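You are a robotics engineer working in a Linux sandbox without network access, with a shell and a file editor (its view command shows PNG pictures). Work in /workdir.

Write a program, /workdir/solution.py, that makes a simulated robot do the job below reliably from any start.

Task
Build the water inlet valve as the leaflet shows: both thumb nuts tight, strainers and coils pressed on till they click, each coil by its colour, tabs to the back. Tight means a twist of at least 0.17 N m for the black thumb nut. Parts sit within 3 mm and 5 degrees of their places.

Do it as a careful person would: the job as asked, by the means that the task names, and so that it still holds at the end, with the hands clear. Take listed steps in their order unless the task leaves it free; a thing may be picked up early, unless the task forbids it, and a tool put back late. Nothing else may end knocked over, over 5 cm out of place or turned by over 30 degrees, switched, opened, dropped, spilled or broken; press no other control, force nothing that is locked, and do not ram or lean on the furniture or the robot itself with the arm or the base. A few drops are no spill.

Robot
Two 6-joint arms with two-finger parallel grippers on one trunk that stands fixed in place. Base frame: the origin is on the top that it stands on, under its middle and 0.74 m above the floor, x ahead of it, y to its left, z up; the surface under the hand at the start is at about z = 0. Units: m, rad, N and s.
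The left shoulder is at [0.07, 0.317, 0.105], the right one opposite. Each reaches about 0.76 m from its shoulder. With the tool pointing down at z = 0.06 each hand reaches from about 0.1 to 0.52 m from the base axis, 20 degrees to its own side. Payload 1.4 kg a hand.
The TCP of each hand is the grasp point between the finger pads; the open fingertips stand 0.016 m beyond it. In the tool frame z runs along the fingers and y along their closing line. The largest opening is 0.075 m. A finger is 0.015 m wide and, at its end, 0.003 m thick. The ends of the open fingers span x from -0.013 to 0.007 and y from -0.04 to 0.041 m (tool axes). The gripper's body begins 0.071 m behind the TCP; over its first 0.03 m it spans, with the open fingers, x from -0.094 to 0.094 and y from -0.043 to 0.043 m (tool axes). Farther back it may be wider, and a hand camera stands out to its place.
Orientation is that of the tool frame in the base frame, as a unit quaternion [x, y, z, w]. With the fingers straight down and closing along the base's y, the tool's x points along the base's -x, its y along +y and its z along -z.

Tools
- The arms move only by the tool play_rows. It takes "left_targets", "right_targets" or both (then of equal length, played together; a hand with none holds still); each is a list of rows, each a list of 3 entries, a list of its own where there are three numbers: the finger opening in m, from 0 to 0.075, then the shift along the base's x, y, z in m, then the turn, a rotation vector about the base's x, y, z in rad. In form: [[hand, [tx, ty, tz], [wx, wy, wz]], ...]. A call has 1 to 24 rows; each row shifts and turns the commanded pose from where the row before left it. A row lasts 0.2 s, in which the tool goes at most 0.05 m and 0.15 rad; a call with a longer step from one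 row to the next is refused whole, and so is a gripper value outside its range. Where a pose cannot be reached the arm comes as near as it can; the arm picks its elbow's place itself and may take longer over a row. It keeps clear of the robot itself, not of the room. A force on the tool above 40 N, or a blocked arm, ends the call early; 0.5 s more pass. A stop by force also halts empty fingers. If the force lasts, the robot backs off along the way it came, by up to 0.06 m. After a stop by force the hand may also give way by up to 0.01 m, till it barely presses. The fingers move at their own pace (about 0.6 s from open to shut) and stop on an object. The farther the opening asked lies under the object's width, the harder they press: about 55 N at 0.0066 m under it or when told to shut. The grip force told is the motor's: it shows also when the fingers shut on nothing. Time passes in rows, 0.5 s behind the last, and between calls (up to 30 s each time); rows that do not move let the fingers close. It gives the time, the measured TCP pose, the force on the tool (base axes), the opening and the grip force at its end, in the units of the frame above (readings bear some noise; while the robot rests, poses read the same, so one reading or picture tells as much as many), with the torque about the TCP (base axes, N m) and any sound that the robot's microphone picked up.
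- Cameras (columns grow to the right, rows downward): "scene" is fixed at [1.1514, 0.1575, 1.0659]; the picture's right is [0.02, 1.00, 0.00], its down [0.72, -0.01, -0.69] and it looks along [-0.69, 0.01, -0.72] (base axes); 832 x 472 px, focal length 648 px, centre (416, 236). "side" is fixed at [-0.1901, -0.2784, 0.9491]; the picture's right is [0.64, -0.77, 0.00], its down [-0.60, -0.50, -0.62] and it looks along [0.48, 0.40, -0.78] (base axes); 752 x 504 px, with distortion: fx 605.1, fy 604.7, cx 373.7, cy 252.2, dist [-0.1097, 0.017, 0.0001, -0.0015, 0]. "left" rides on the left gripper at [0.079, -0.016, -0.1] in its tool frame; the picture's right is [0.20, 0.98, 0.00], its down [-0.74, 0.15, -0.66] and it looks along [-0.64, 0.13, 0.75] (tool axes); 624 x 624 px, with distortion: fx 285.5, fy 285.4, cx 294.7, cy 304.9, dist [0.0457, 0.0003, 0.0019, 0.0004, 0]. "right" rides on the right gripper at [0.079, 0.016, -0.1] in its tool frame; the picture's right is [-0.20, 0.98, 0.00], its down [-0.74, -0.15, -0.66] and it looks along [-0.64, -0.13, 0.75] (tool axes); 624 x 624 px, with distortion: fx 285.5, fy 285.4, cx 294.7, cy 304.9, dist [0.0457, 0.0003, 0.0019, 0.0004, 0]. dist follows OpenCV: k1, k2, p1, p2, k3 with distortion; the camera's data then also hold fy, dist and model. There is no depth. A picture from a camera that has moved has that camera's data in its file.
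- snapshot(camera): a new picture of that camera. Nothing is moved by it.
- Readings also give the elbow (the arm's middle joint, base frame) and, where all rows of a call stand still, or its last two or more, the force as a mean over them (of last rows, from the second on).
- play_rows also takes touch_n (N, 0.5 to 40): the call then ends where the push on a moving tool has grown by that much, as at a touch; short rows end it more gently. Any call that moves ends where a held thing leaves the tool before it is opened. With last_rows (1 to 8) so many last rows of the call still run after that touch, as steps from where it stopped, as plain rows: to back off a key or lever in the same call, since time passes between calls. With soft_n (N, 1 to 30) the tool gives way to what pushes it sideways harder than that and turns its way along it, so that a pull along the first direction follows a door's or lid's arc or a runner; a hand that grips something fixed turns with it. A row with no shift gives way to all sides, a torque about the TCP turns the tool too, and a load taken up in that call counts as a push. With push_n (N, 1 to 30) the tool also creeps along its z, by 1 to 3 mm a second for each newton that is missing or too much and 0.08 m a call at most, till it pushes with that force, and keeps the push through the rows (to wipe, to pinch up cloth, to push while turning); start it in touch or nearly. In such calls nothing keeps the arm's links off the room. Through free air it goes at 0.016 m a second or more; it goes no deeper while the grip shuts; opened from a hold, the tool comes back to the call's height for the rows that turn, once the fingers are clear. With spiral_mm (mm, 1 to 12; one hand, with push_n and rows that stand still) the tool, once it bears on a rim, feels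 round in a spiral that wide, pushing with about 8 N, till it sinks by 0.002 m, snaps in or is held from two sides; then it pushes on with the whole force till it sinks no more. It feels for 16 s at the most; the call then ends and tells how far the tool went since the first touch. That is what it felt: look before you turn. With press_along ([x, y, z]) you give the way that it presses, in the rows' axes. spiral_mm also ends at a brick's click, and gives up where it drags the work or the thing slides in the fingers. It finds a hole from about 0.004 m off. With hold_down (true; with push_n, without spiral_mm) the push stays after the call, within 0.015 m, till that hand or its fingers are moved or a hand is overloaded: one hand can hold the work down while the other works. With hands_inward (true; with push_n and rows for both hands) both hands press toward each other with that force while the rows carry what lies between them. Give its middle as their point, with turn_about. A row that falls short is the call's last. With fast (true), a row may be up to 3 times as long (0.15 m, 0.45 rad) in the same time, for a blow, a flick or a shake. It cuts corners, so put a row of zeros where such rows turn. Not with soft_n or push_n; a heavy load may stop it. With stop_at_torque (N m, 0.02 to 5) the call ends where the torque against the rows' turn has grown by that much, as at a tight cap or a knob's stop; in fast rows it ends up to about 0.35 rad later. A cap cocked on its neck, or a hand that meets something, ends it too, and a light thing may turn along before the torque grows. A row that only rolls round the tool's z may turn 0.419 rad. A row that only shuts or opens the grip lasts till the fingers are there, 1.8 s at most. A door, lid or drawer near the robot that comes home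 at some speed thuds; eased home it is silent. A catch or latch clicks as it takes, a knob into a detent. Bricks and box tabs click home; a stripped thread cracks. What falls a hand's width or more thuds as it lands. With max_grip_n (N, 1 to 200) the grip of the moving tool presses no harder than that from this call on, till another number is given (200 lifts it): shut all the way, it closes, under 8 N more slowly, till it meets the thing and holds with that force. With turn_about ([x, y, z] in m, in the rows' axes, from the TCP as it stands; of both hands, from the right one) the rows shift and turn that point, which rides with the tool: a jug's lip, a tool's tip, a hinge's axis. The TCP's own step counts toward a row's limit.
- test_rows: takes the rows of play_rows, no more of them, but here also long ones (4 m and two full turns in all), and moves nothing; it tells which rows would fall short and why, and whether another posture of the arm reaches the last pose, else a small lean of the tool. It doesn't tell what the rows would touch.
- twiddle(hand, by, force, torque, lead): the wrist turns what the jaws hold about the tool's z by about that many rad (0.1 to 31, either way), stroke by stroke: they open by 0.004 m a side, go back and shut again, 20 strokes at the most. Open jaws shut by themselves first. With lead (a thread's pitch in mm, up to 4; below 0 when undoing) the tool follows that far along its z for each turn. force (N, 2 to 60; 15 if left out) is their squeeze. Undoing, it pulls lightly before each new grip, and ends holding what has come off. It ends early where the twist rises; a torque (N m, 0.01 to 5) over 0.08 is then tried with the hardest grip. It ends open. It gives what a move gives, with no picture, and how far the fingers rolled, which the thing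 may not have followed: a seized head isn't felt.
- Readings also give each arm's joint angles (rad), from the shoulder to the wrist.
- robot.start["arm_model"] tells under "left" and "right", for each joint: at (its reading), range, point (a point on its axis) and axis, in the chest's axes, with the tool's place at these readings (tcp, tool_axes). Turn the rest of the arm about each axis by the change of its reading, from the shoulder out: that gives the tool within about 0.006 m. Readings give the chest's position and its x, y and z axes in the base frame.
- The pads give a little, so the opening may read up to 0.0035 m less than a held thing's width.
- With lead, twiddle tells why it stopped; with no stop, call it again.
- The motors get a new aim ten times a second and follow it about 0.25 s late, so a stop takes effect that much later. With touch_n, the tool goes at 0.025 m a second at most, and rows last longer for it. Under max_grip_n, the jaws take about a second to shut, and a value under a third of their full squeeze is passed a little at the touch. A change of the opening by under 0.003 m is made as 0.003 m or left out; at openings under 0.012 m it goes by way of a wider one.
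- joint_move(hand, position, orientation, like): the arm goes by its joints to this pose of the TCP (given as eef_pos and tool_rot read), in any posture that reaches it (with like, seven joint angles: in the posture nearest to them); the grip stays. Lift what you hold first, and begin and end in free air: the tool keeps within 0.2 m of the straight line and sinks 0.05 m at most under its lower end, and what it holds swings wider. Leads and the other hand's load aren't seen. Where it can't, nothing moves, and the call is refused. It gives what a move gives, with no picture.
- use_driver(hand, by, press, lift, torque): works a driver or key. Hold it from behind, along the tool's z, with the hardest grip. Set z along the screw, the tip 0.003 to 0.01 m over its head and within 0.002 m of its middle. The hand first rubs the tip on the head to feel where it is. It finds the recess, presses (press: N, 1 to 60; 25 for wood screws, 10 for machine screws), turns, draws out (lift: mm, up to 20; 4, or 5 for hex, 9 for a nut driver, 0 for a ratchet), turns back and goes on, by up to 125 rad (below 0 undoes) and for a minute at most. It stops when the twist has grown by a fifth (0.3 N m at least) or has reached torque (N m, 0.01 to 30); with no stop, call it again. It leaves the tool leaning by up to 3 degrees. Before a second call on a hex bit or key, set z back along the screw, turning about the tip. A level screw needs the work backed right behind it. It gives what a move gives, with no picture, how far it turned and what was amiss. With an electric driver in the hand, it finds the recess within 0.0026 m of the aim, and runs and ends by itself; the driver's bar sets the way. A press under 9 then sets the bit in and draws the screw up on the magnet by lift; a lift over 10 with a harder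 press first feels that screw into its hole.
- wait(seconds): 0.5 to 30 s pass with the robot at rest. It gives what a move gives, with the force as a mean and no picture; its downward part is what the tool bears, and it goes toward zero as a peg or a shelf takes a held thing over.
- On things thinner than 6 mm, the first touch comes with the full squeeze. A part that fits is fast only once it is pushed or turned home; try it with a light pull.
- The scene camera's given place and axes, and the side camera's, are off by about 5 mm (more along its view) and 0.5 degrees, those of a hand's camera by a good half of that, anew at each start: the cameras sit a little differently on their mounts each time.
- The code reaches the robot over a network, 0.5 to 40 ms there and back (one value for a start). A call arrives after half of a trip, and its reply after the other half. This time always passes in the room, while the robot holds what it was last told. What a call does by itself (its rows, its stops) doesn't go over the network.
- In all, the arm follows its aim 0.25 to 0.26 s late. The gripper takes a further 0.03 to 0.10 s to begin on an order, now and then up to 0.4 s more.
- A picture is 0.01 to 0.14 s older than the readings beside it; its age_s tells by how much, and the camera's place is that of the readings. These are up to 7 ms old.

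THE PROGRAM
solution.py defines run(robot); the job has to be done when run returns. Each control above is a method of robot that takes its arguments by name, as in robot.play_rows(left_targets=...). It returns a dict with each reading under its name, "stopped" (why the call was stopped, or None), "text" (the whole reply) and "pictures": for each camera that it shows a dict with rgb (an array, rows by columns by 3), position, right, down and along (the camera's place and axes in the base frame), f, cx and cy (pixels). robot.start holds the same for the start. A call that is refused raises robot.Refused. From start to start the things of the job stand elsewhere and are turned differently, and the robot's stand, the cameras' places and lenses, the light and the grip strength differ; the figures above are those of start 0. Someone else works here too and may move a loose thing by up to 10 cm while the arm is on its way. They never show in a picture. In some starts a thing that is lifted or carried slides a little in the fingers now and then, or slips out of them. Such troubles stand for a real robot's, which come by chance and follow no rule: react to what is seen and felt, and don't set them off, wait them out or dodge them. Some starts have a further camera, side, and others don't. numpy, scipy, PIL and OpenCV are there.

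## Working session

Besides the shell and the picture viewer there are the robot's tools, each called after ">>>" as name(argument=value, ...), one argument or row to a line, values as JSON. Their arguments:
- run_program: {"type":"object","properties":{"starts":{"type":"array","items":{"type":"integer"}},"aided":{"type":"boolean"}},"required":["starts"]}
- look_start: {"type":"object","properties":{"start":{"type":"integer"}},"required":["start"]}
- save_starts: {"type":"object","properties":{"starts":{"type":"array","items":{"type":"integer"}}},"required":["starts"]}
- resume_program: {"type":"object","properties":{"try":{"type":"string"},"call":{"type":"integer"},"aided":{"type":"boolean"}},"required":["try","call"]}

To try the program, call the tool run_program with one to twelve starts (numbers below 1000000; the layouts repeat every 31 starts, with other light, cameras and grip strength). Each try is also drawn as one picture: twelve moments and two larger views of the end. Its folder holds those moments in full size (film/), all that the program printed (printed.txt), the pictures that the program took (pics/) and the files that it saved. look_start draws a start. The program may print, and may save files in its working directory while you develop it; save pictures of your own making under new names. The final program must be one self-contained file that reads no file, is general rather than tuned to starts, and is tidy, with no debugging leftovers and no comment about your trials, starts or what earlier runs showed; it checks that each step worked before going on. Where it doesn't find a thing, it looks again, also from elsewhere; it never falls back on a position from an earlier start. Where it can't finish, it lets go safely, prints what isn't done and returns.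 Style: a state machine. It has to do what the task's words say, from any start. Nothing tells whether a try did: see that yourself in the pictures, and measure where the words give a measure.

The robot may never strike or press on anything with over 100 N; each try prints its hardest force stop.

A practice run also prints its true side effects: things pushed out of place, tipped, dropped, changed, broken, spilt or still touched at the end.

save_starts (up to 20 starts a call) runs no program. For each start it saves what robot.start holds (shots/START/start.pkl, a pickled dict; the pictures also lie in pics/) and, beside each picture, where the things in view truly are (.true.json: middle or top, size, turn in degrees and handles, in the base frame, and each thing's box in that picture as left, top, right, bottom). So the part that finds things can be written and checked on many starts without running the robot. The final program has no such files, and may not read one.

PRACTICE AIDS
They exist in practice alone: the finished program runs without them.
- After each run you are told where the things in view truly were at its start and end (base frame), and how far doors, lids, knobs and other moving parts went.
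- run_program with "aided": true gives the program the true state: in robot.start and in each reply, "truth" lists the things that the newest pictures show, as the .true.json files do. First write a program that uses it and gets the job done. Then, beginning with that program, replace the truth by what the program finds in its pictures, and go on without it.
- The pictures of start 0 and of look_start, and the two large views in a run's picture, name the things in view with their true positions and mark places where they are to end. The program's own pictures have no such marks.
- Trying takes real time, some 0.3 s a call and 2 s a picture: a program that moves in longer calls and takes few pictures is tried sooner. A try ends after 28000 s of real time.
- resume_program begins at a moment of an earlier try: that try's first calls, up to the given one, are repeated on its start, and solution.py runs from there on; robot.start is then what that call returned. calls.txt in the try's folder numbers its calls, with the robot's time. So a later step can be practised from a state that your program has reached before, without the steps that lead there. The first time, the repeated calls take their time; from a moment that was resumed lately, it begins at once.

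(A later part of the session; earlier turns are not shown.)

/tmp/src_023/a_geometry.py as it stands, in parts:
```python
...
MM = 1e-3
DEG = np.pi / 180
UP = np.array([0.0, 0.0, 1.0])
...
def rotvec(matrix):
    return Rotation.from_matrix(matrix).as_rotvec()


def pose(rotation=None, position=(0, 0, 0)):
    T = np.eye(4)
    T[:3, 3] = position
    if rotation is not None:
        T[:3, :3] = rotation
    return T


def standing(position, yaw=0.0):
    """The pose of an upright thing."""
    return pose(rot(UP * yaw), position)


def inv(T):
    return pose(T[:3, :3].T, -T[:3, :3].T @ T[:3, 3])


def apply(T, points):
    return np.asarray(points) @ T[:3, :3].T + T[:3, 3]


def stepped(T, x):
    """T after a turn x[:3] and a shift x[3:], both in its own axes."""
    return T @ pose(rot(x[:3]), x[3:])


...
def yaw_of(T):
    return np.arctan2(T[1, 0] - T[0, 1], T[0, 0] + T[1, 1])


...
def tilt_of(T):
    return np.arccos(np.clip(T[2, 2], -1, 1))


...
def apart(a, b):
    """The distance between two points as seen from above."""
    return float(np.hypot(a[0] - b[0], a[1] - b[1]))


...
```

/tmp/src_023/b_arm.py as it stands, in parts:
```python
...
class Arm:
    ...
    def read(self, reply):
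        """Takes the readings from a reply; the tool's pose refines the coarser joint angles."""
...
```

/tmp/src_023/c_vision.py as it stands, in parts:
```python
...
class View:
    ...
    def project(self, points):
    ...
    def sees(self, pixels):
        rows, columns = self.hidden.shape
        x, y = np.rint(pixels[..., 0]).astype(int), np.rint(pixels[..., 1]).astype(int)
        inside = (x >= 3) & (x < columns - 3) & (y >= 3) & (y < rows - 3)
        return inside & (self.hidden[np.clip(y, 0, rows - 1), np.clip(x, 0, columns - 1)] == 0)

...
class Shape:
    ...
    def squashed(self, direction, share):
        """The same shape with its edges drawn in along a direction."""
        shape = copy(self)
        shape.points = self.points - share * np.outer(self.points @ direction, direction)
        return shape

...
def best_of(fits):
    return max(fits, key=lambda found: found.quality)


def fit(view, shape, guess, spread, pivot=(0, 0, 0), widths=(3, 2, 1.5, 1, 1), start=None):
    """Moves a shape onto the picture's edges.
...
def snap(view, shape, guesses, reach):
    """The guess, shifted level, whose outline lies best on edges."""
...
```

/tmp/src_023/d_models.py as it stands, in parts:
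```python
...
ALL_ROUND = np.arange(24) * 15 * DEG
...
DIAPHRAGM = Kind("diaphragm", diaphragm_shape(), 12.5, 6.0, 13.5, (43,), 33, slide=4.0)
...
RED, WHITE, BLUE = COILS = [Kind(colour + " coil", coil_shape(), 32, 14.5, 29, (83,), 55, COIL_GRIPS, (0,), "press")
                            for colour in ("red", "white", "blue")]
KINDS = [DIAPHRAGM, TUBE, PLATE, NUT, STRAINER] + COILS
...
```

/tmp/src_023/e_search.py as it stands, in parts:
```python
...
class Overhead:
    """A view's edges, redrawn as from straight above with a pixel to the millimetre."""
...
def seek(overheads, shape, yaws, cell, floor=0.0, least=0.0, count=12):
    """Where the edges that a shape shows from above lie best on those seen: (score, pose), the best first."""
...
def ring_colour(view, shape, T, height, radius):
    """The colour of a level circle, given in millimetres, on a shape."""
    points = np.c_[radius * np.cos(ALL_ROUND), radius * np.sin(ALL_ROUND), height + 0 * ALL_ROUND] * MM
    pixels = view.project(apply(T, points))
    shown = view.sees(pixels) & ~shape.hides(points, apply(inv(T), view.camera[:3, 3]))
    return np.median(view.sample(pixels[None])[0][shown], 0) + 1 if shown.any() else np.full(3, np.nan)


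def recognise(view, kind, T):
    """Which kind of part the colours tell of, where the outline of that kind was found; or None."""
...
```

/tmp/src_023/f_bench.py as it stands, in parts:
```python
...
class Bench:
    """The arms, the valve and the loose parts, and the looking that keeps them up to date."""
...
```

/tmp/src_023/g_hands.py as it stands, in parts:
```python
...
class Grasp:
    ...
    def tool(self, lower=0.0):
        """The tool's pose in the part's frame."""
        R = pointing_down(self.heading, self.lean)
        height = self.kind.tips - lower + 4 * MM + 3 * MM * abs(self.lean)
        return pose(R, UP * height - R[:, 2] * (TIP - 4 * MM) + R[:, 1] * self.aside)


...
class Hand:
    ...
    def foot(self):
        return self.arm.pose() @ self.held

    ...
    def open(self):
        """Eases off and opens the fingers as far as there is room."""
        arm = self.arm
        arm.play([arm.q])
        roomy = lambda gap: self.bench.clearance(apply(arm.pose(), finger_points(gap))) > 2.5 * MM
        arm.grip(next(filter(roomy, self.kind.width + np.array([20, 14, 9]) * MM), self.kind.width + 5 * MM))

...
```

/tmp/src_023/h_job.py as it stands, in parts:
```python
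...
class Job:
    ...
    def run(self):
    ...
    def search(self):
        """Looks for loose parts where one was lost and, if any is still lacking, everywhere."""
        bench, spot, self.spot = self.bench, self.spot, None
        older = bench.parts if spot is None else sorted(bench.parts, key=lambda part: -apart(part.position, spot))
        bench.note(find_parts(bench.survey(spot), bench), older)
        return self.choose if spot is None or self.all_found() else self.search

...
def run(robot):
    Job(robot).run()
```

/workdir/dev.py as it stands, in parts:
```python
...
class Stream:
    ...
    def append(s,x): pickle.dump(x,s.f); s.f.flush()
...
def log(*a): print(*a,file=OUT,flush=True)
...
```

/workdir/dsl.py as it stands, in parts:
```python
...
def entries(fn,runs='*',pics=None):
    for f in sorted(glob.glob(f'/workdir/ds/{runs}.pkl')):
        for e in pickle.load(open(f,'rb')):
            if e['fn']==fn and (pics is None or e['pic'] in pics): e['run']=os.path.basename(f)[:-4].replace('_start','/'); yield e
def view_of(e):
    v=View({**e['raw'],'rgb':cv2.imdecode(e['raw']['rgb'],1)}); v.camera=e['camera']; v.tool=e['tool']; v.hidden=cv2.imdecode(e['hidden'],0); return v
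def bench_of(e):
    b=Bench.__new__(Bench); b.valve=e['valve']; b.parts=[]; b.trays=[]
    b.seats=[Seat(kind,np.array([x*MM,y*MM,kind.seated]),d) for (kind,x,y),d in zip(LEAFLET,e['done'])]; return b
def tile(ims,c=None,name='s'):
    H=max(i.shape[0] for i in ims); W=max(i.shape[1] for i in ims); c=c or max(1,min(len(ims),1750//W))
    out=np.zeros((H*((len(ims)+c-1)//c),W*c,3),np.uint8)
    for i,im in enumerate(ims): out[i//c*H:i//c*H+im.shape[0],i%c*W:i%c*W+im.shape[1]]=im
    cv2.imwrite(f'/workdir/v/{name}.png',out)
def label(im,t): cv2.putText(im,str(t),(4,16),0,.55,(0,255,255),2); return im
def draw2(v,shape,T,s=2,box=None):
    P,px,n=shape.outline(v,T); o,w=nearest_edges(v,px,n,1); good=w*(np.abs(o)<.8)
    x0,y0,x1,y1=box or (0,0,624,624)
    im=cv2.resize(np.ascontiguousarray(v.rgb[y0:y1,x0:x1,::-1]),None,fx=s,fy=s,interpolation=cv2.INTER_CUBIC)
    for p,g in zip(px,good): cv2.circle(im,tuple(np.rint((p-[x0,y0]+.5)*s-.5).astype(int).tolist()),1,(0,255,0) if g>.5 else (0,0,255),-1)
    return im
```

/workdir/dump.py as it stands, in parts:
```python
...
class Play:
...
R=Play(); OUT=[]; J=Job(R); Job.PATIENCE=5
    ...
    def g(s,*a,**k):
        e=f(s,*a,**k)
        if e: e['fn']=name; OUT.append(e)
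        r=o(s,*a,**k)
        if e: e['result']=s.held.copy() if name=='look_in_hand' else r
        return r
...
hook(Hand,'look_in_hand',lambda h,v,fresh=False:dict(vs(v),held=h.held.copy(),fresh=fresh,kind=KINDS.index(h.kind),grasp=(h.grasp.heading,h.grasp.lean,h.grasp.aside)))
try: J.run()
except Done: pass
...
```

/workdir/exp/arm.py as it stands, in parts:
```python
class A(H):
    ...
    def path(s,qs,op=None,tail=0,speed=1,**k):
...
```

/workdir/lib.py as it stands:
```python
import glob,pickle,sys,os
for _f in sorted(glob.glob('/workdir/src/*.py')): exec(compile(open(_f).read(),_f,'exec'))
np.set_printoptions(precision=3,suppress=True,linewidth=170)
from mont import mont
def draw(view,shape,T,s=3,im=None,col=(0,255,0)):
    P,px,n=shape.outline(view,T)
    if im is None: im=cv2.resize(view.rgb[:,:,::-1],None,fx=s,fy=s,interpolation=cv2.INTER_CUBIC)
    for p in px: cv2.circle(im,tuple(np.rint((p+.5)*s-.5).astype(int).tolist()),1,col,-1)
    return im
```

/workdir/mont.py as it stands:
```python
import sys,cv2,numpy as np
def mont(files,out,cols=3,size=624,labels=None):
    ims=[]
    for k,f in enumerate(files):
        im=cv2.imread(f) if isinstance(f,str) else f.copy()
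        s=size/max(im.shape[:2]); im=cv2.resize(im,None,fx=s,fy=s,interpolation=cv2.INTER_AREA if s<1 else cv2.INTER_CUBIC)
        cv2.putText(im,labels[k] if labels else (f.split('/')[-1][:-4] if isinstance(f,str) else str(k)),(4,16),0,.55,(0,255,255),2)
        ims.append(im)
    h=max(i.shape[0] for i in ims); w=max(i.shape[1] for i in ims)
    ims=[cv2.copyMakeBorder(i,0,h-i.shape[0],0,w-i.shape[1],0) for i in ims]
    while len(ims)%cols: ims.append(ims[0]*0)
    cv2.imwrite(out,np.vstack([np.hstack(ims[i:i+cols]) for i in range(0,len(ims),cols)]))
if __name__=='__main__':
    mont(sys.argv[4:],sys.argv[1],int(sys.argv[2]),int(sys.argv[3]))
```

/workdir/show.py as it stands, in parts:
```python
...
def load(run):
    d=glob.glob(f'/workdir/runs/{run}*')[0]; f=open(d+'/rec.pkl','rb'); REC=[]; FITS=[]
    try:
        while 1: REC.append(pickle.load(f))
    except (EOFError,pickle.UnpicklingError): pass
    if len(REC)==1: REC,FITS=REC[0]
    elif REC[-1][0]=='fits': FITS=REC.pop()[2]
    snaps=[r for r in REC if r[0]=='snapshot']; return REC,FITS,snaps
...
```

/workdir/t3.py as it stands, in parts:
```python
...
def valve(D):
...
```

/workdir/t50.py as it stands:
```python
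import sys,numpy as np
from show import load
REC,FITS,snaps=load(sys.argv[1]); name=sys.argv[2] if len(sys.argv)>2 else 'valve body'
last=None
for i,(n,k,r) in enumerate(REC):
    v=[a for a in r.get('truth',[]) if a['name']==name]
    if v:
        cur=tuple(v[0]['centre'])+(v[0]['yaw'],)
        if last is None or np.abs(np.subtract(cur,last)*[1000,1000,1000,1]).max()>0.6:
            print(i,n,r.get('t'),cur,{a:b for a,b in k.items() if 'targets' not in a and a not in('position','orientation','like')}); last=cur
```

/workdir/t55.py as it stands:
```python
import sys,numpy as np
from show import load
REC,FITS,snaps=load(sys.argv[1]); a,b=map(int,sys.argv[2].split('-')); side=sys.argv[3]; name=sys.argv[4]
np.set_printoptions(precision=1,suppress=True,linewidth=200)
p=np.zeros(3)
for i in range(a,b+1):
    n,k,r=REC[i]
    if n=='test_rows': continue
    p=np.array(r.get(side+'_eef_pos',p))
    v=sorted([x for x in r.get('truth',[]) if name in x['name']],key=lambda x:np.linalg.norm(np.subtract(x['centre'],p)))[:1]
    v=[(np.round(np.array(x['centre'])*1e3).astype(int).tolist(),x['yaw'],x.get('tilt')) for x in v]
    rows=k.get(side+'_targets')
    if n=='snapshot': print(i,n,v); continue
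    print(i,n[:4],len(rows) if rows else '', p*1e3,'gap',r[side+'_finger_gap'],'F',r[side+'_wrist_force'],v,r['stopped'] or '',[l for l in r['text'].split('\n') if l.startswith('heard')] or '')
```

```bash
cd /workdir && awk '/===== guide tube at -46/{p=1} /===== guide tube at \+0/{p=0} p' runs/023_start47/log.txt | grep -E "ALIGNED|ENTER|RIM|SETB|HELD|=====" | cut -c1-100 | head -24; python - <<'E'
exec(open('/workdir/dsl.py').read())
for e in entries('lock_valve','023_start47'):
    if e['seat']==3:
        v=[a for a in e['truth'] if a['name']=='valve body'][0]; W=standing(v['centre'][:2]+[0],v['yaw']*DEG)
        t=min([a for a in e['truth'] if 'tube' in a['name']],key=lambda a:apart(a['centre'],v['centre']))
        V=e['result']; print(e['pic'],np.round(apply(inv(W),t['centre'])*1e3,1),t['tilt'],'cam',np.round(apply(inv(V),e['camera'][:3,3])*1e3,1),'tcp',np.round(apply(inv(V),e['tool'][:3,3])*1e3,1),round(tilt_of(V)/DEG,1))
E
```

```text
===== guide tube at -46 mm call 287 t 415.5 wall 458 left part [339.81 392.47   2.52] heading 15 lea
 HELD 63 [ 0.79  0.51 40.  ] by [-0.06  0.21  0.17] [ 0.36 -0.04 -0.  ]
 ALIGNED [ 0.1 -0.3  2.8] [-0.24  0.31 -0.06] call 320
 RIM [ 0.4  -0.1  -0.77]
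 ENTER False [-0.   -0.45  3.43] F [0.1 0.1 0.5]
 ALIGNED [-0.    0.28  3.5 ] [-0.05  0.48 -0.05] call 326
 RIM [ 0.07 -0.02 -0.14]
 ENTER False [0.45 0.57 6.41] F [ 1.1 -0.3  0.2]
 ALIGNED [0.29 0.21 2.94] [ 0.05 -0.18 -0.13] call 347
 RIM [ 0.03 -0.01 -0.06]
 ENTER False [1.35 0.54 6.24] F [ 0.3  0.5 -0.6]
 ALIGNED [-0.04 -0.1   2.75] [ 0.04 -0.04 -0.12] call 358
 RIM [-0.02  0.    0.04]
 ENTER False [ 0.41 -0.2   4.64] F [ 0.1 -0.4 -0.5]
 ALIGNED [0.55 0.56 2.11] [ 0.29 -0.48 -0.14] call 377
 RIM [-0.09  0.02  0.18]
 ENTER False [1.06 0.82 4.2 ] F [ 0.  -0.4  0.1]
 ALIGNED [0.2  0.35 2.77] [ 0.52 -0.19 -0.13] call 388
 RIM [-0.03  0.01  0.05]
 ENTER False [0.75 0.41 5.12] F [ 0.1 -1.1  0.5]
 ALIGNED [-0.15 -0.14  1.76] [ 0.37  0.33 -0.13] call 398
 RIM [ 0.12 -0.03 -0.23]
 ENTER False [ 1.39 -0.45  6.33] F [ 0.9 -0.5 -0.4]
SETBACK in insert: the guide tube at -46 mm does not go in [call 403 pic 91] 
64 [-44.6  11.2  75. ] 1 cam [-30.  -59.6 189.1] tcp [-44.8  13.7  91.7] 0.4
65 [-46.4  12.4  70. ] 1 cam [-30.5 -59.3 182.7] tcp [-46.1  14.7  86. ] 0.4
66 [-46.1  13.8  69. ] 1 cam [-30.4 -58.8 182. ] tcp [-45.8  15.8  85.7] 0.3
67 [-45.6  12.9  70. ] 1 cam [-30.4 -58.9 182.2] tcp [-45.9  15.5  85.8] 0.3
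68 [-45.6  12.9  66. ] 1 cam [-32.  -58.6 179.3] tcp [-45.7  15.3  82.2] 0.3
69 [-45.6  12.9  70. ] 1 cam [-31.  -58.9 182.4] tcp [-46.   15.4  85.7] 0.4
70 [-45.6  12.9  66. ] 2 cam [-33.1 -58.5 179.4] tcp [-46.1  15.2  82.1] 0.3
71 [-45.6  12.9  72. ] 1 cam [-30.6 -58.9 185.1] tcp [-46.2  15.4  88.6] 0.4
72 [-45.7  15.2  69. ] 1 cam [-29.9 -57.1 181.5] tcp [-45.6  17.   84.8] 0.3
73 [-46.1  13.8  69. ] 0 cam [-30.2 -57.5 182.3] tcp [-46.   15.8  85.1] 0.5
74 [-46.1  13.8  69. ] 1 cam [-30.2 -57.4 182. ] tcp [-46.   16.2  85. ] 0.4
75 [-46.1  13.8  66. ] 1 cam [-32.  -57.  179.6] tcp [-46.1  16.1  82. ] 0.3
76 [-46.6  14.7  72. ] 1 cam [-30.3 -57.3 185.2] tcp [-46.7  16.4  88.4] 0.4
77 [-45.2  14.3  69. ] 1 cam [-29.9 -57.3 181.7] tcp [-45.6  16.4  84.8] 0.3
78 [-45.2  14.3  66. ] 1 cam [-31.8 -56.9 179.6] tcp [-45.7  16.3  82.1] 0.3
79 [-46.1  13.8  71. ] 1 cam [-30.4 -57.2 183.8] tcp [-46.1  16.5  86.8] 0.4
80 [-46.4  12.4  68. ] 0 cam [-30.5 -57.7 181.5] tcp [-46.5  15.3  84.1] 0.5
81 [-46.4  12.4  68. ] 0 cam [-30.5 -57.7 181.5] tcp [-46.5  15.3  84.2] 0.5
82 [-46.4  12.4  68. ] 0 cam [-30.5 -57.7 181.5] tcp [-46.5  15.3  84.1] 0.5
83 [-46.4  12.4  68. ] 0 cam [-30.5 -57.7 181.6] tcp [-46.5  15.3  84.2] 0.5
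84 [-46.4  12.4  68. ] 0 cam [-30.4 -57.7 181.6] tcp [-46.5  15.3  84.2] 0.5
85 [-46.4  12.4  66. ] 0 cam [-31.8 -57.6 180. ] tcp [-46.6  15.2  82.3] 0.3
86 [-46.9  13.3  70. ] 1 cam [-30.5 -57.8 183.6] tcp [-46.9  15.2  86.3] 0.4
87 [-45.6  12.9  69. ] 0 cam [-30.4 -57.7 182.6] tcp [-45.9  15.1  85. ] 0.3
88 [-45.6  12.9  66. ] 1 cam [-31.9 -57.5 180.4] tcp [-45.9  15.   82.3] 0.3
89 [-46.4  12.4  71. ] 0 cam [-30.5 -57.8 184.8] tcp [-46.3  15.1  87.3] 0.3
90 [-46.1  13.8  68. ] 1 cam [-31.2 -57.  181.3] tcp [-46.   16.5  84.1] 0.3
91 [-46.1  13.8  66. ] 1 cam [-33.2 -56.5 179.9] tcp [-46.3  16.5  82.1] 0.3
93 [-43.3  13.1  75. ] 1 cam [-28.2 -57.3 188.1] tcp [-43.4  15.8  90.7] 0.5
94 [-46.1  13.8  68. ] 1 cam [-30.  -57.4 181.2] tcp [-46.1  16.1  84.3] 0.3
95 [-45.2  14.3  60. ] 0 cam [-30.4 -56.7 214.7] tcp [-45.7  16.4 117.3] 0.4
```

```bash
cd /workdir && python show.py 023_start47 68,75,78,94 7 235,190,355,310
```

```text
(no output)
```

View /workdir/v/s.png

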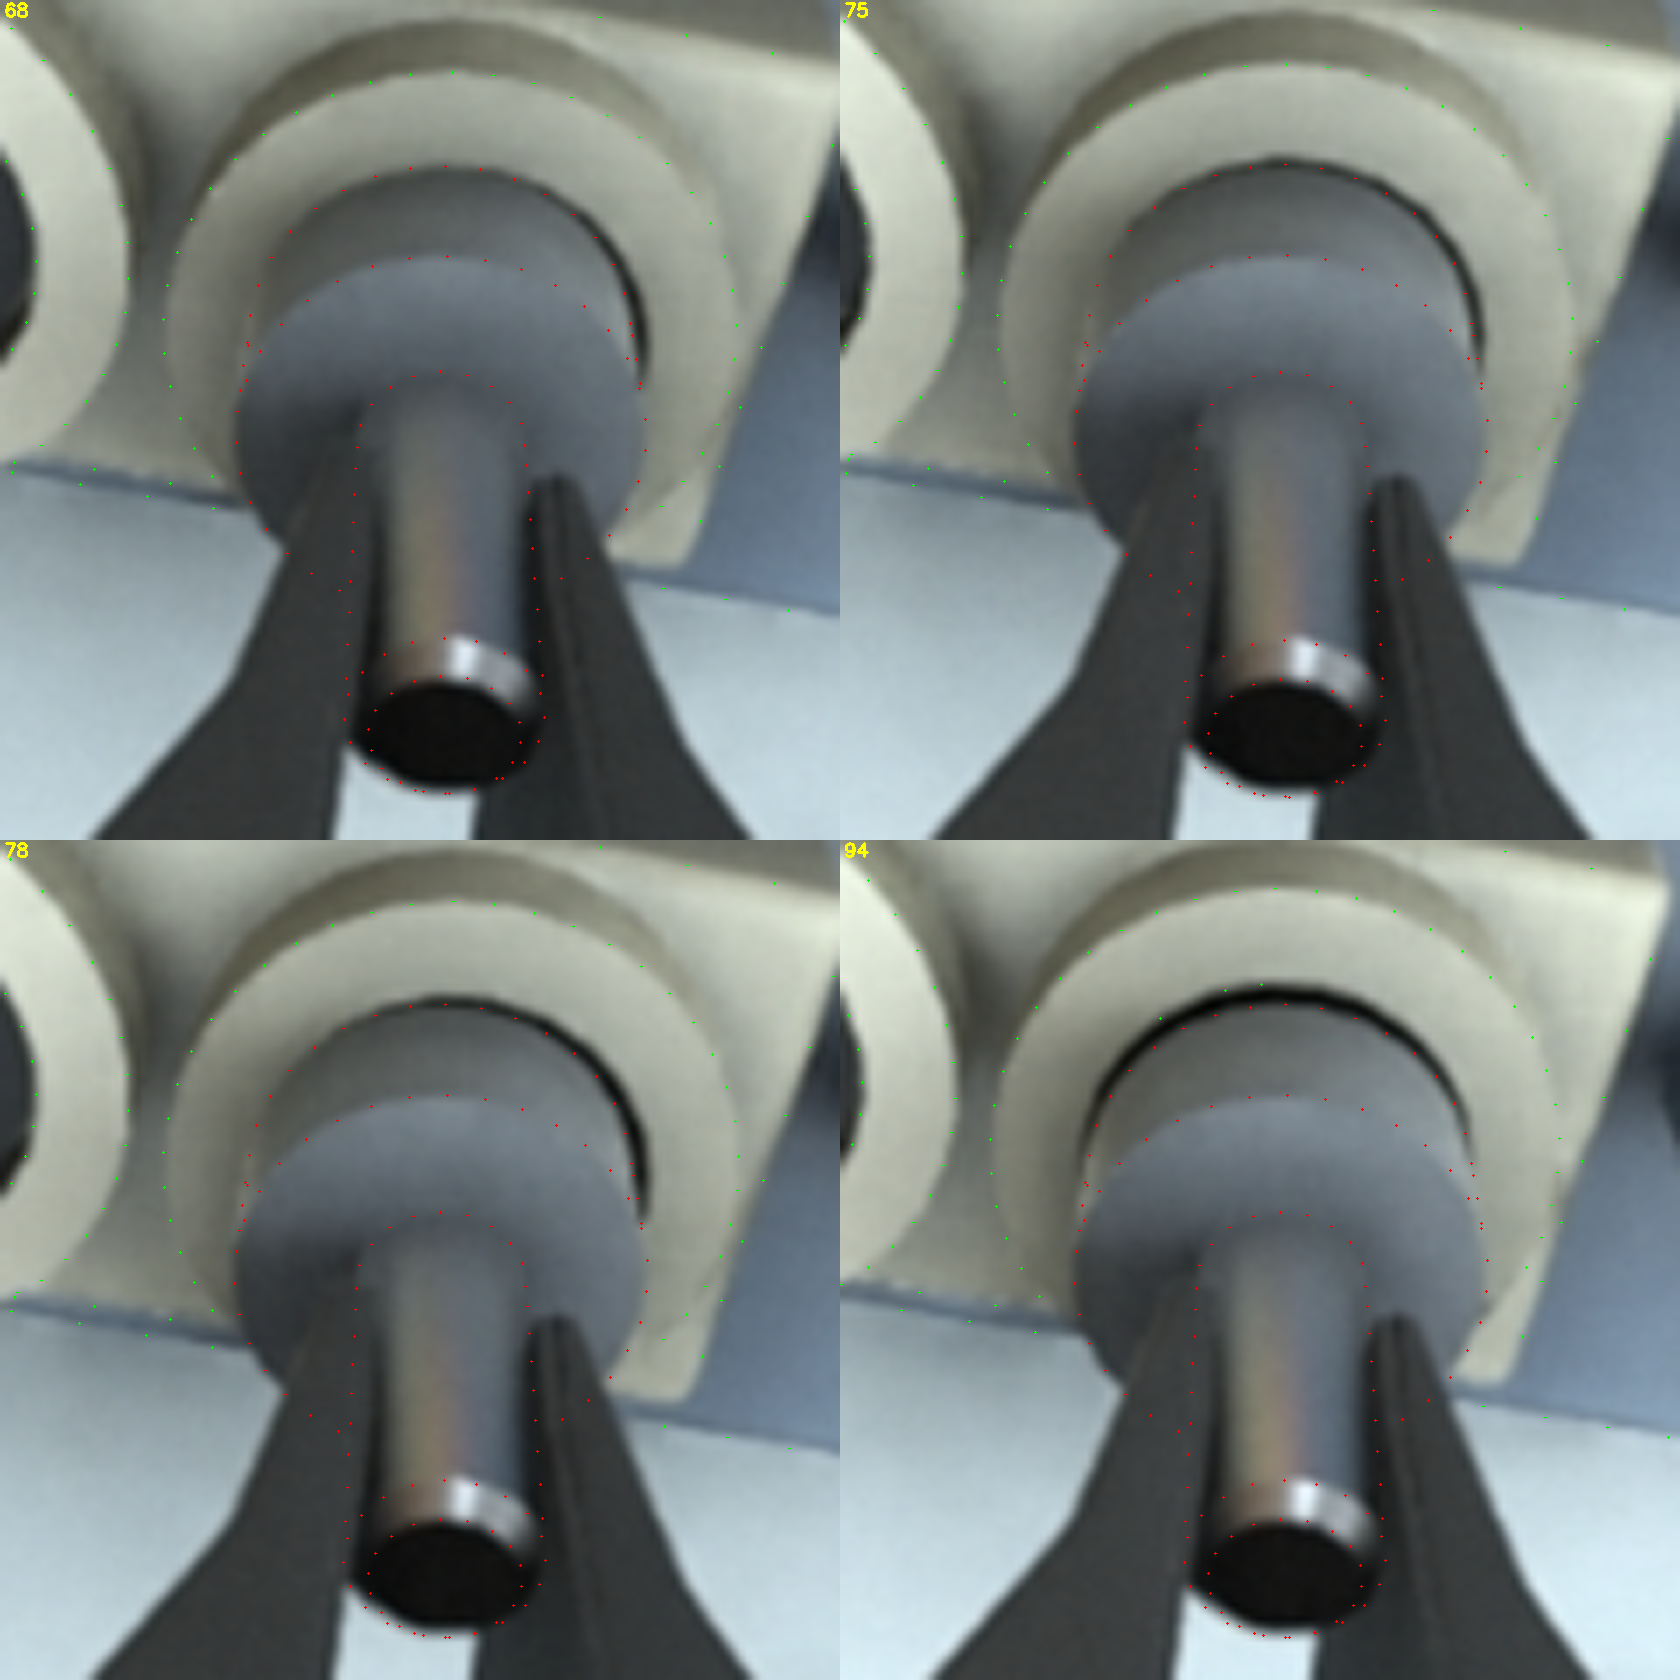

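```bash
cd /workdir && cat > t59.py <<'E'
exec(open('/workdir/dsl.py').read())
import re
for f in sorted(glob.glob('/workdir/ds/023*.pkl')):
    E=pickle.load(open(f,'rb')); run=os.path.basename(f)[:-4]; log=open(f'/workdir/runs/{run}/log.txt').read().split('\n')
    pic=0; rims=[]
    for l in log:
        m=re.search(r'fit#(\d+)',l)
        if m: pic=int(m.group(1))
        if l.startswith(' RIM'): rims.append(pic)
    get=lambda fn,p:next(e for e in E if e['fn']==fn and e['pic']==p)
    for p in rims:
        out=[]
        for q in (p-1,p):
            h,l=get('look_in_hand',q),get('lock_valve',q); b=bench_of(l); s=b.seats[l['seat']]
            rim=inv(l['tool'])@l['result']@s.pose(0,s.kind.mouths[0]); foot=h['result'][:3,3]
            if q==p:
                line=foot-(inv(l['tool'])@l['camera'])[:3,3]; d=line/line[2]*(rim[2,3]-foot[2]); out=[o+d*1e3 for o in out]; foot=foot+d
            out.append((foot-rim[:3,3])*1e3)
        print(run[4:],p,s.kind.name[:5],'before',np.round(out[0],1),'contact',np.round(out[1],1),'tilt',np.round(rotvec(inv(rim)[:3,:3]@h['result'][:3,:3])[:2]/DEG,1) if 0 else '')
E
python t59.py
```

```text
start26 38 diaph before [ 1.1 -0.2 -3.6] contact [1.2 0.3 0. ] tilt 
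start26 56 diaph before [ 1.1 -0.1 -3.8] contact [1.1 0.3 0. ] tilt 
start26 78 diaph before [ 0.8 -0.4 -3.9] contact [1.1 0.4 0. ] tilt 
start26 98 guide before [ 0.8 -0.  -4.9] contact [1.4 0.9 0. ] tilt 
start26 113 guide before [ 0.6  0.4 -3.9] contact [1.3 1.1 0. ] tilt 
start33 57 diaph before [ 0.7 -0.4 -3.6] contact [0.9 0.2 0. ] tilt 
start33 82 guide before [ 0.4  0.2 -3.8] contact [0.9 1.  0. ] tilt 
start35 44 diaph before [ 1.1  0.3 -3.3] contact [ 1.3 -0.3  0. ] tilt 
start35 68 guide before [ 0.6 -0.2 -3.4] contact [ 1.1 -0.9  0. ] tilt 
start35 79 guide before [ 0.6 -0.  -3.6] contact [ 1.1 -0.7  0. ] tilt 
start35 133 strai before [ 0.3 -0.  -5.2] contact [ 1.6 -1.2  0. ] tilt 
start36 60 diaph before [-2.4  0.7  0.1] contact [-2.3  0.8  0. ] tilt 
start36 104 thumb before [-1.7  0.4 -0.1] contact [-1.1  0.5  0. ] tilt 
start47 42 diaph before [ 0.9  0.4 -4.2] contact [ 1.  -0.4  0. ] tilt 
start47 68 guide before [ 0.  -0.  -3.6] contact [ 0.4 -0.8  0. ] tilt 
start47 70 guide before [ 0.3 -0.  -3.7] contact [ 0.7 -0.8  0. ] tilt 
start47 75 guide before [-0.2  0.3 -3. ] contact [ 0.  -0.3  0. ] tilt 
start47 78 guide before [-0.5 -0.2 -2.7] contact [-0.2 -0.8  0. ] tilt 
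start47 85 guide before [ 0.9  1.  -1.9] contact [1.1 0.5 0. ] tilt 
start47 88 guide before [ 1.   0.1 -2.7] contact [ 1.3 -0.5  0. ] tilt 
start47 91 guide before [-0.5 -0.1 -2. ] contact [-0.3 -0.5  0. ] tilt 
start47 110 guide before [-0.  -0.2 -3.1] contact [ 0.6 -1.1  0. ] tilt 
start47 113 guide before [ 0.1 -0.1 -2.3] contact [ 0.7 -0.9  0. ] tilt 
start47 117 guide before [-0.1  0.1 -2.3] contact [ 0.1 -0.6  0. ] tilt 
start62 63 guide before [ 0.6  0.1 -3.6] contact [ 1.2 -0.4  0. ] tilt 
start73 80 guide before [ 0.7  0.2 -3.7] contact [ 1.5 -0.4  0. ] tilt 
```

```bash
cd /workdir && cat > t60.py <<'E'
exec(open('/workdir/dsl.py').read())
import collections
rows=collections.defaultdict(list); ims=[]
for e in entries('look_in_hand'):
    k=KINDS[e['kind']]; v=view_of(e); held=e['held']; shape=k.shape; guess=v.tool@held
    pivot=UP*min(k.tips+4*MM,k.top/2+k.tips/2)
    doubt=np.array([DEG,DEG,1e-4 if k.grips is None else 3*DEG]+[1.5*MM]*3)
    if k is DIAPHRAGM: shape=shape.squashed(held[1,:3],(13*MM-e['gap'])/(29*MM)); doubt[5]=.3*MM
    known=fit(v,shape,guess,doubt/30,pivot,(1,)); found=best_of([fit(v,shape,g,doubt,pivot,(2,1.5,1,1)) for g in (guess,snap(v,shape,[guess],7))])
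    new=fit(v,shape,v.tool@e['result'],doubt/30,pivot,(1,))
    rows[k.name.split()[-1],e['fresh']].append((known.quality,found.quality,found.quality-known.quality))
    if not e['fresh'] and np.abs(e['result']-held).max()>1e-6 and len(ims)<8:
        print(e['run'],e['pic'],k.name,'known %.2f found %.2f new %.2f'%(known.quality,found.quality,new.quality),known.count,new.count)
        if k is DIAPHRAGM and e['pic'] in(49,55):
            for T in (guess,v.tool@e['result']): ims.append(label(draw2(v,shape,T,5,(255,235,335,320)),e['run']+' '+str(e['pic'])))
for k in sorted(rows): a=np.array(rows[k]); print(k,len(a),'known',np.percentile(a[:,0],[0,5,50]),'found',np.percentile(a[:,1],[0,5,50]),'gain',np.percentile(a[:,2],[50,95,100]))
tile(ims)
E
python t60.py
```

```text
023/35 135 strainer known 0.45 found 0.66 new 0.66 50 52
023/36 55 diaphragm known 0.48 found 0.49 new 0.70 40 38
023/71 49 diaphragm known 0.42 found 0.47 new 0.62 40 37
023/71 51 diaphragm known 0.21 found 0.60 new 0.57 37 41
023/71 53 diaphragm known 0.18 found 0.61 new 0.59 41 40
('coil', False) 44 known [0.548 0.58  0.774] found [0.549 0.588 0.794] gain [0.017 0.068 0.112]
('coil', True) 16 known [0.304 0.507 0.777] found [0.595 0.656 0.829] gain [0.023 0.228 0.483]
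('diaphragm', False) 104 known [0.18  0.437 0.582] found [0.409 0.472 0.604] gain [0.011 0.082 0.433]
('diaphragm', True) 28 known [0.259 0.349 0.65 ] found [0.532 0.598 0.707] gain [0.046 0.317 0.411]
('nut', False) 63 known [0.406 0.426 0.613] found [0.409 0.463 0.617] gain [0.003 0.046 0.049]
('nut', True) 21 known [0.025 0.248 0.565] found [0.543 0.57  0.66 ] gain [0.069 0.527 0.625]
('plate', False) 54 known [0.706 0.718 0.821] found [0.682 0.717 0.844] gain [0.005 0.075 0.093]
('plate', True) 12 known [0.247 0.343 0.675] found [0.815 0.817 0.867] gain [0.203 0.511 0.587]
('strainer', False) 55 known [0.441 0.568 0.745] found [0.576 0.593 0.752] gain [0.003 0.08  0.204]
('strainer', True) 13 known [0.458 0.461 0.807] found [0.696 0.706 0.906] gain [0.095 0.242 0.255]
('tube', False) 128 known [0.507 0.554 0.659] found [0.501 0.598 0.703] gain [0.017 0.106 0.197]
('tube', True) 25 known [0.29  0.361 0.67 ] found [0.571 0.573 0.694] gain [0.043 0.294 0.371]
```

View /workdir/v/s.png

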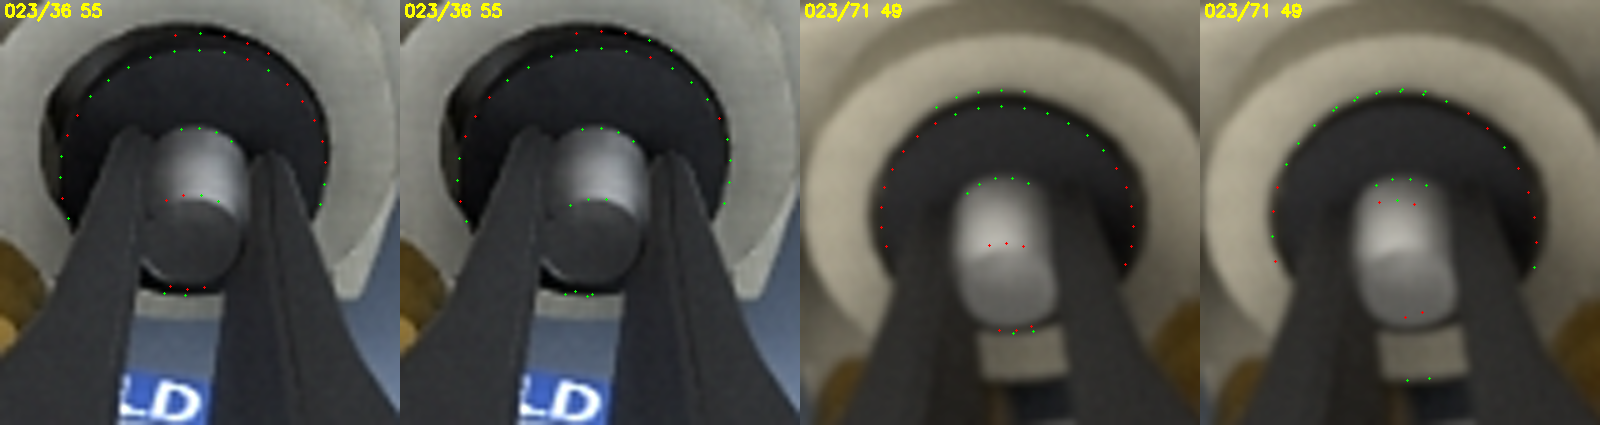

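```bash
cd /workdir && awk '/call 199 /{p=1} /call 230 /{p=0} p' runs/023_start26/log.txt | cut -c1-150 | head -6; python t55.py 023_start26 204-211 left diaph | cut -c1-130; grep -A1 "\[384 " runs/023_start26/log.txt | cut -c1-420; python t55.py 023_start26 383-386 left diaph | cut -c1-130;  python t55.py 023_start26 472-476 left diaph | cut -c1-130; python t50.py 023_start26 strainer | head -5; python t50.py 023_start26 tray | head -5; awk '/call 1267 /{p=1} /call 1357 /{p=0} p' runs/023_start62/log.txt | cut -c1-250 | head -12;python t55.py 023_start62 1268-1277 right white | cut -c1-130
```

```text
===== diaphragm at +0 mm call 199 t 289.3 wall 324 left part [144.92 208.97   4.09] heading 270 lean -0.23 cost 1.53 place (array([150.,  40.]), 0)
   fit#42 diaphragm q=0.74 n=90 at [144.82 207.72   3.8 ] tilt 1.2 moved [-0.29 -0.06 -0.3 ] [ 0.55 -0.22 -0.  ]
   fit#43 diaphragm q=0.65 n=90 at [144.91 207.69   4.02] tilt 1.4 moved [ 0.09 -0.03  0.23] [ 0.19 -0.05  0.  ]
   settle True calls=3 from [ 1.55 -2.2  -3.07] [-0.35 -0.34 -0.02] to [ 0.46 -0.68  0.14] [-0.54 -0.25  0.09]
SETBACK in take: the fingers did not close on the diaphragm [call 210 pic 43] 
SURVEYED 45 2
204 play 5 [154.5 195.7  45.3] gap 0.0751 F [0.9, -1.7, -0.6] [([134, 204, 7], -117.0, 0)]  
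205 play 7 [154.4 195.6  28.6] gap 0.0751 F [0.4, 0.1, 0.3] [([134, 204, 7], -117.0, 0)]  
206 snapshot [([134, 204, 7], -117.0, 0)]
207 play 3 [155.8 193.5  24.6] gap 0.0751 F [1.1, -1.8, -0.6] [([134, 204, 7], -117.0, 0)]  
208 play 3 [156.2 192.2  26.4] gap 0.0751 F [0.0, 1.1, 0.9] [([134, 204, 7], -117.0, 0)]  
209 play 3 [155.5 194.1  25.3] gap 0.0751 F [0.7, 0.8, -0.4] [([134, 204, 7], -117.0, 0)]  
210 play 1 [155.6 194.   26.7] gap 0.0205 F [1.3, -2.2, 2.4] [([150, 204, 8], -118.0, 3)]  
211 play 1 [155.8 194.3  26.8] gap 0.0205 F [1.2, -1.2, 3.0] [([150, 204, 8], -118.0, 4)]  
   [384 t=453.4] play_rows {} stopped in row 15 (left hand): the arm was blocked (arm near the robot's body); the commanded pose is now the measured one ['stops so far: 1', "stopped in row 15 (left hand): the arm was blocked (arm near the robot's body); the commanded pose is now the measured one"]
SETBACK in pick: the left arm was stopped on its way [call 384 pic 60] 
383 join  [284.  461.2 152.6] gap 0.0321 F [-0.1, 0.2, -1.1] [([129, 366, 7], -78.0, 0)]  
384 play 20 [143.2 410.6 102. ] gap 0.0751 F [0.3, -2.0, -0.6] [([129, 366, 7], -78.0, 0)] stopped in row 15 (left hand): the arm 
385 play 1 [140.7 408.7 102.9] gap 0.0751 F [-2.0, -3.0, -3.7] [([129, 366, 7], -78.0, 0)]  
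386 play 1 [140.8 408.8 102.9] gap 0.0324 F [-0.4, -2.4, -1.8] [([129, 366, 7], -78.0, 0)]  
473 join  [284.3 459.1 150.6] gap 0.0748 F [0.3, 0.0, 0.7] [([129, 366, 7], -78.0, 0)]  
474 play 18 [123.1 374.1  54.5] gap 0.0321 F [-0.8, -0.6, 0.6] [([162, 434, 7], -91.0, 0)]  
475 snapshot [([162, 434, 7], -91.0, 0)]
476 play 1 [122.9 374.3  54.8] gap 0.0321 F [-0.4, 0.5, -2.3] [([162, 434, 7], -91.0, 0)]  
0 start 0.0 (0.346, 0.225, 0.013, -90.0) {}
210 play_rows 311.1 (0.358, 0.222, 0.015, -91.0) {}
211 play_rows 311.8 (0.358, 0.221, 0.014, -91.0) {}
212 play_rows 313.1 (0.359, 0.22, 0.013, -91.0) {}
214 play_rows 316.1 (0.354, 0.22, 0.02, -91.0) {}
===== white coil at +0 mm call 1267 t 1888.6 wall 2705 right part [ 264.08 -184.38    3.16] heading 90 lean 0 cost 0.18 place (array([130., -80.]), -105)
   fit#173 white coil q=0.84 n=146 at [ 263.63 -183.1     2.67] tilt 1.2 moved [ 0.16  0.15 -0.49] [0.62 0.33 1.49]
   fit#174 white coil q=0.64 n=135 at [ 263.74 -182.62    2.23] tilt 1.5 moved [-0.03 -0.25 -0.44] [ 0.28  0.22 -2.14]
   [1274 t=1901.1] play_rows {} None ['right hand out of reach, approached as far as the arm can: row 8 (row 8: joint 6 at its end (1 is at the shoulder); short by 0.003 m and 0.14 rad)']
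   settle False calls=1 from [-0.18  1.14 -3.69] [ -0.19  -0.35 -81.66] to [-5.21 31.96  2.61] [  0.28   0.49 -26.44]
SETBACK in take: the fingers did not get round the white coil [call 1274 pic 174] 
SURVEYED 177 3
PARTS [('blue coil', [251.0, -31.0, 3.0], -88)]
SURVEYED 192 15
PARTS [('blue coil', [250.0, -31.0, 3.0], -88)]
1268 join  [ 262.5 -447.   153.2] gap 0.075 F [-0.1, -0.1, 0.8] [([262, -185, 19], -142.0, 0)]  
1269 play 20 [ 255.8 -186.8   73.2] gap 0.0521 F [-0.5, -0.2, -0.5] [([262, -185, 19], -142.0, 0)]  
1270 snapshot [([262, -185, 19], -142.0, 0)]
1271 play 5 [ 257.2 -187.3   61.8] gap 0.0521 F [0.6, -1.0, 1.1] [([262, -185, 19], -142.0, 0)]  
1272 play 8 [ 258.1 -186.8   39.7] gap 0.0521 F [1.6, 0.5, 0.6] [([262, -185, 19], -142.0, 0)]  
1273 snapshot [([262, -185, 19], -142.0, 0)]
1274 play 14 [ 262.4 -215.    29.7] gap 0.0521 F [4.6, 2.2, 0.9] [([262, -185, 19], -142.0, 0)]  
1275 play 1 [ 262.8 -215.1   29.7] gap 0.0521 F [3.9, 2.6, 1.5] [([262, -185, 19], -142.0, 0)]  
1276 play 1 [ 262.9 -215.2   29.8] gap 0.0369 F [4.5, 0.7, 1.1] [([262, -185, 19], -142.0, 0)]  
1277 join  [ 262.6 -214.8   30.1] gap 0.0369 F [0.2, 0.1, -0.1] [([262, -185, 19], -142.0, 0)]  
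```

```bash
cd /workdir && python show.py 023_start26 43,61,63 0.9 && cp v/s.png v/a.png && python show.py 023_start62 173,174,175 0.9; python -c "
import cv2,numpy as np
a,b=[cv2.imread('v/'+n+'.png') for n in 'as']
cv2.imwrite('v/s.png',np.vstack([a[:400],b[:400]]))"
```

```text
(no output)
```

View /workdir/v/s.png

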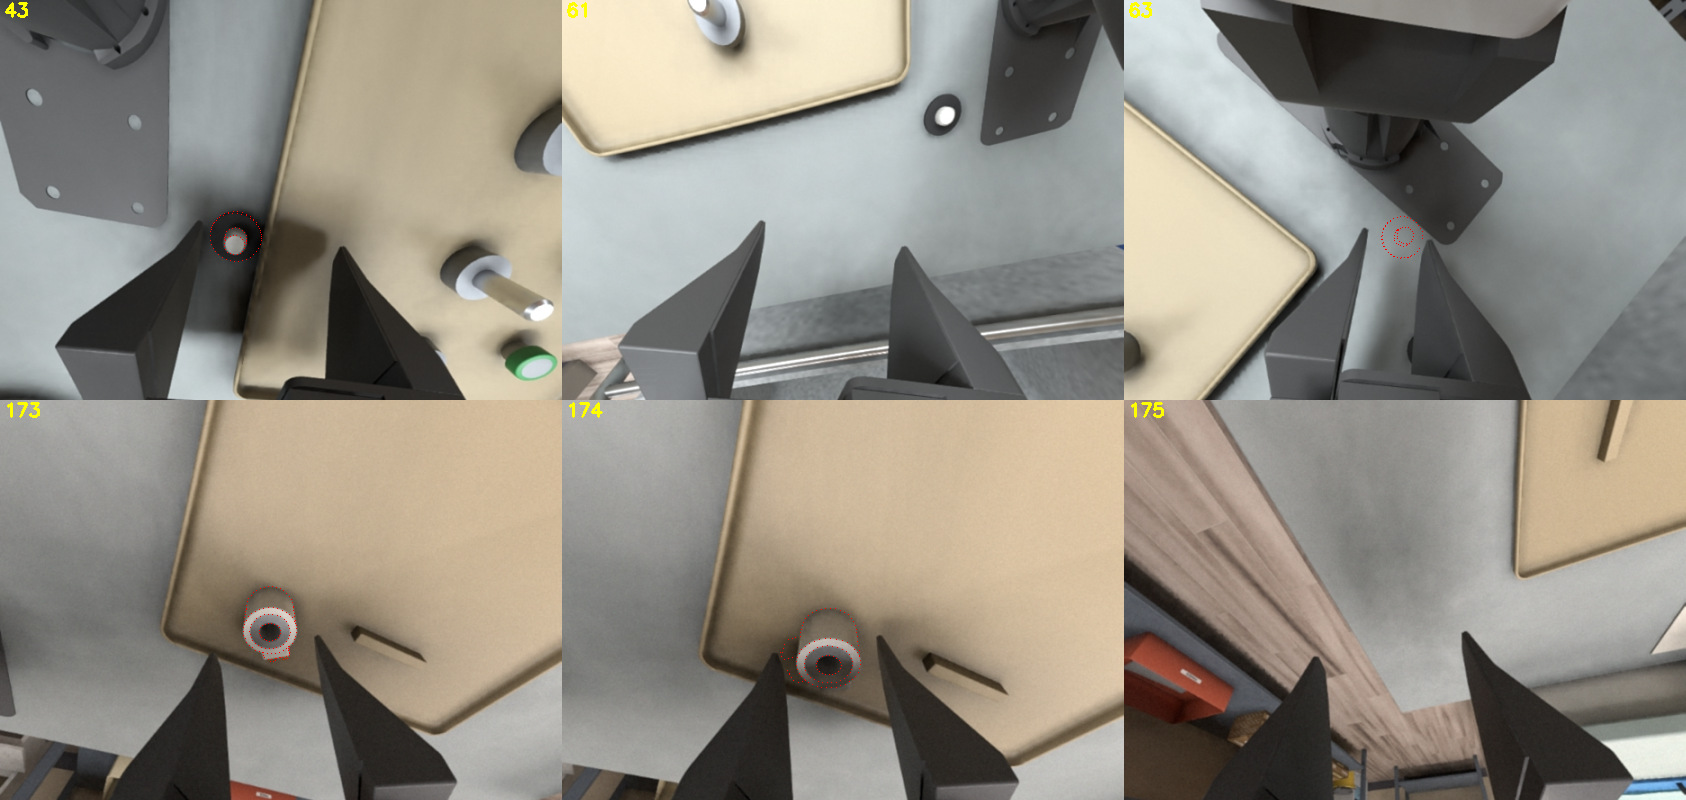

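```bash
cd /workdir && python - <<'E'
s=open('dump.py').read()
s=s.replace("try: J.run()","""_pic=Bench.picture
def picture(b,arm): v=_pic(b,arm); v.info=dict(pic=R.pic,raw=R.raw,gap=arm.gap,truth=R.truth,side=arm.side); return v
Bench.picture=picture
_fp=find_parts
def find_parts(views,b):
    r=_fp(views,b); OUT.append(dict(fn='find_parts',pic=R.pic,done=[s.done for s in b.seats],valve=b.valve.copy(),trays=b.trays,result=[(KINDS.index(p.kind),p.pose) for p in r],views=[dict(v.info,camera=v.camera,tool=v.tool,hidden=cv2.imencode('.png',v.hidden)[1]) for v in views])); return r
try: J.run()""")
open('dump.py','w').write(s)
E
OMP_NUM_THREADS=1 python dump.py 023_start62 ds/src_023 | tail -1; cat > t61.py <<'E'
exec(open('/workdir/dsl.py').read())
ims=[]
for e in list(entries('find_parts','023_start62'))[-6:-3]:
  for w in e['views']:
    v=view_of(w); P=np.array([.263,-.183,.003]); c=v.project(P+UP*.015)
    if not v.sees(c): continue
    top=Overhead(v); g=[(s,T) for s,T in seek([top],RED.shape,[0],MM,3*MM,0.05,40)]; rank=[i for i,(s,T) in enumerate(g) if apart(T[:3,3],P)<.012]
    T=g[rank[0]][1] if rank else standing(P)
    gs=snap(v,RED.shape,[stepped(T,[0,0,t,0,0,0]) for t in ALL_ROUND],3); f=fit(v,RED.shape,gs,[.7*DEG,.7*DEG,10*DEG,3*MM,3*MM,2*MM],widths=(2,1.5,1,1))
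    col=lambda h,r:ring_colour(v,RED.shape,f.pose,h,r).round()
    print(w['pic'],'rank',rank,[round(float(g[i][0]),2) for i in rank],'q %.2f'%f.quality,round(yaw_of(f.pose)/DEG),'band',col(28.7,14),'bore',col(29,2.5).mean().round(),'ring',col(29,9).mean().round(),'ground',col(0,26),getattr(recognise(v,RED,f.pose),'name',None))
    c=c.astype(int).clip(45,579); ims.append(label(draw2(v,RED.shape,f.pose,3,(c[0]-45,c[1]-45,c[0]+45,c[1]+45)),w['pic']))
tile(ims)
E
python t61.py
```

```text
023_start62 1667 1668 203
184 rank [] [] q 0.60 177 band [224. 222. 218.] bore 68.0 ring 152.0 ground [187. 177. 152.] white coil
```

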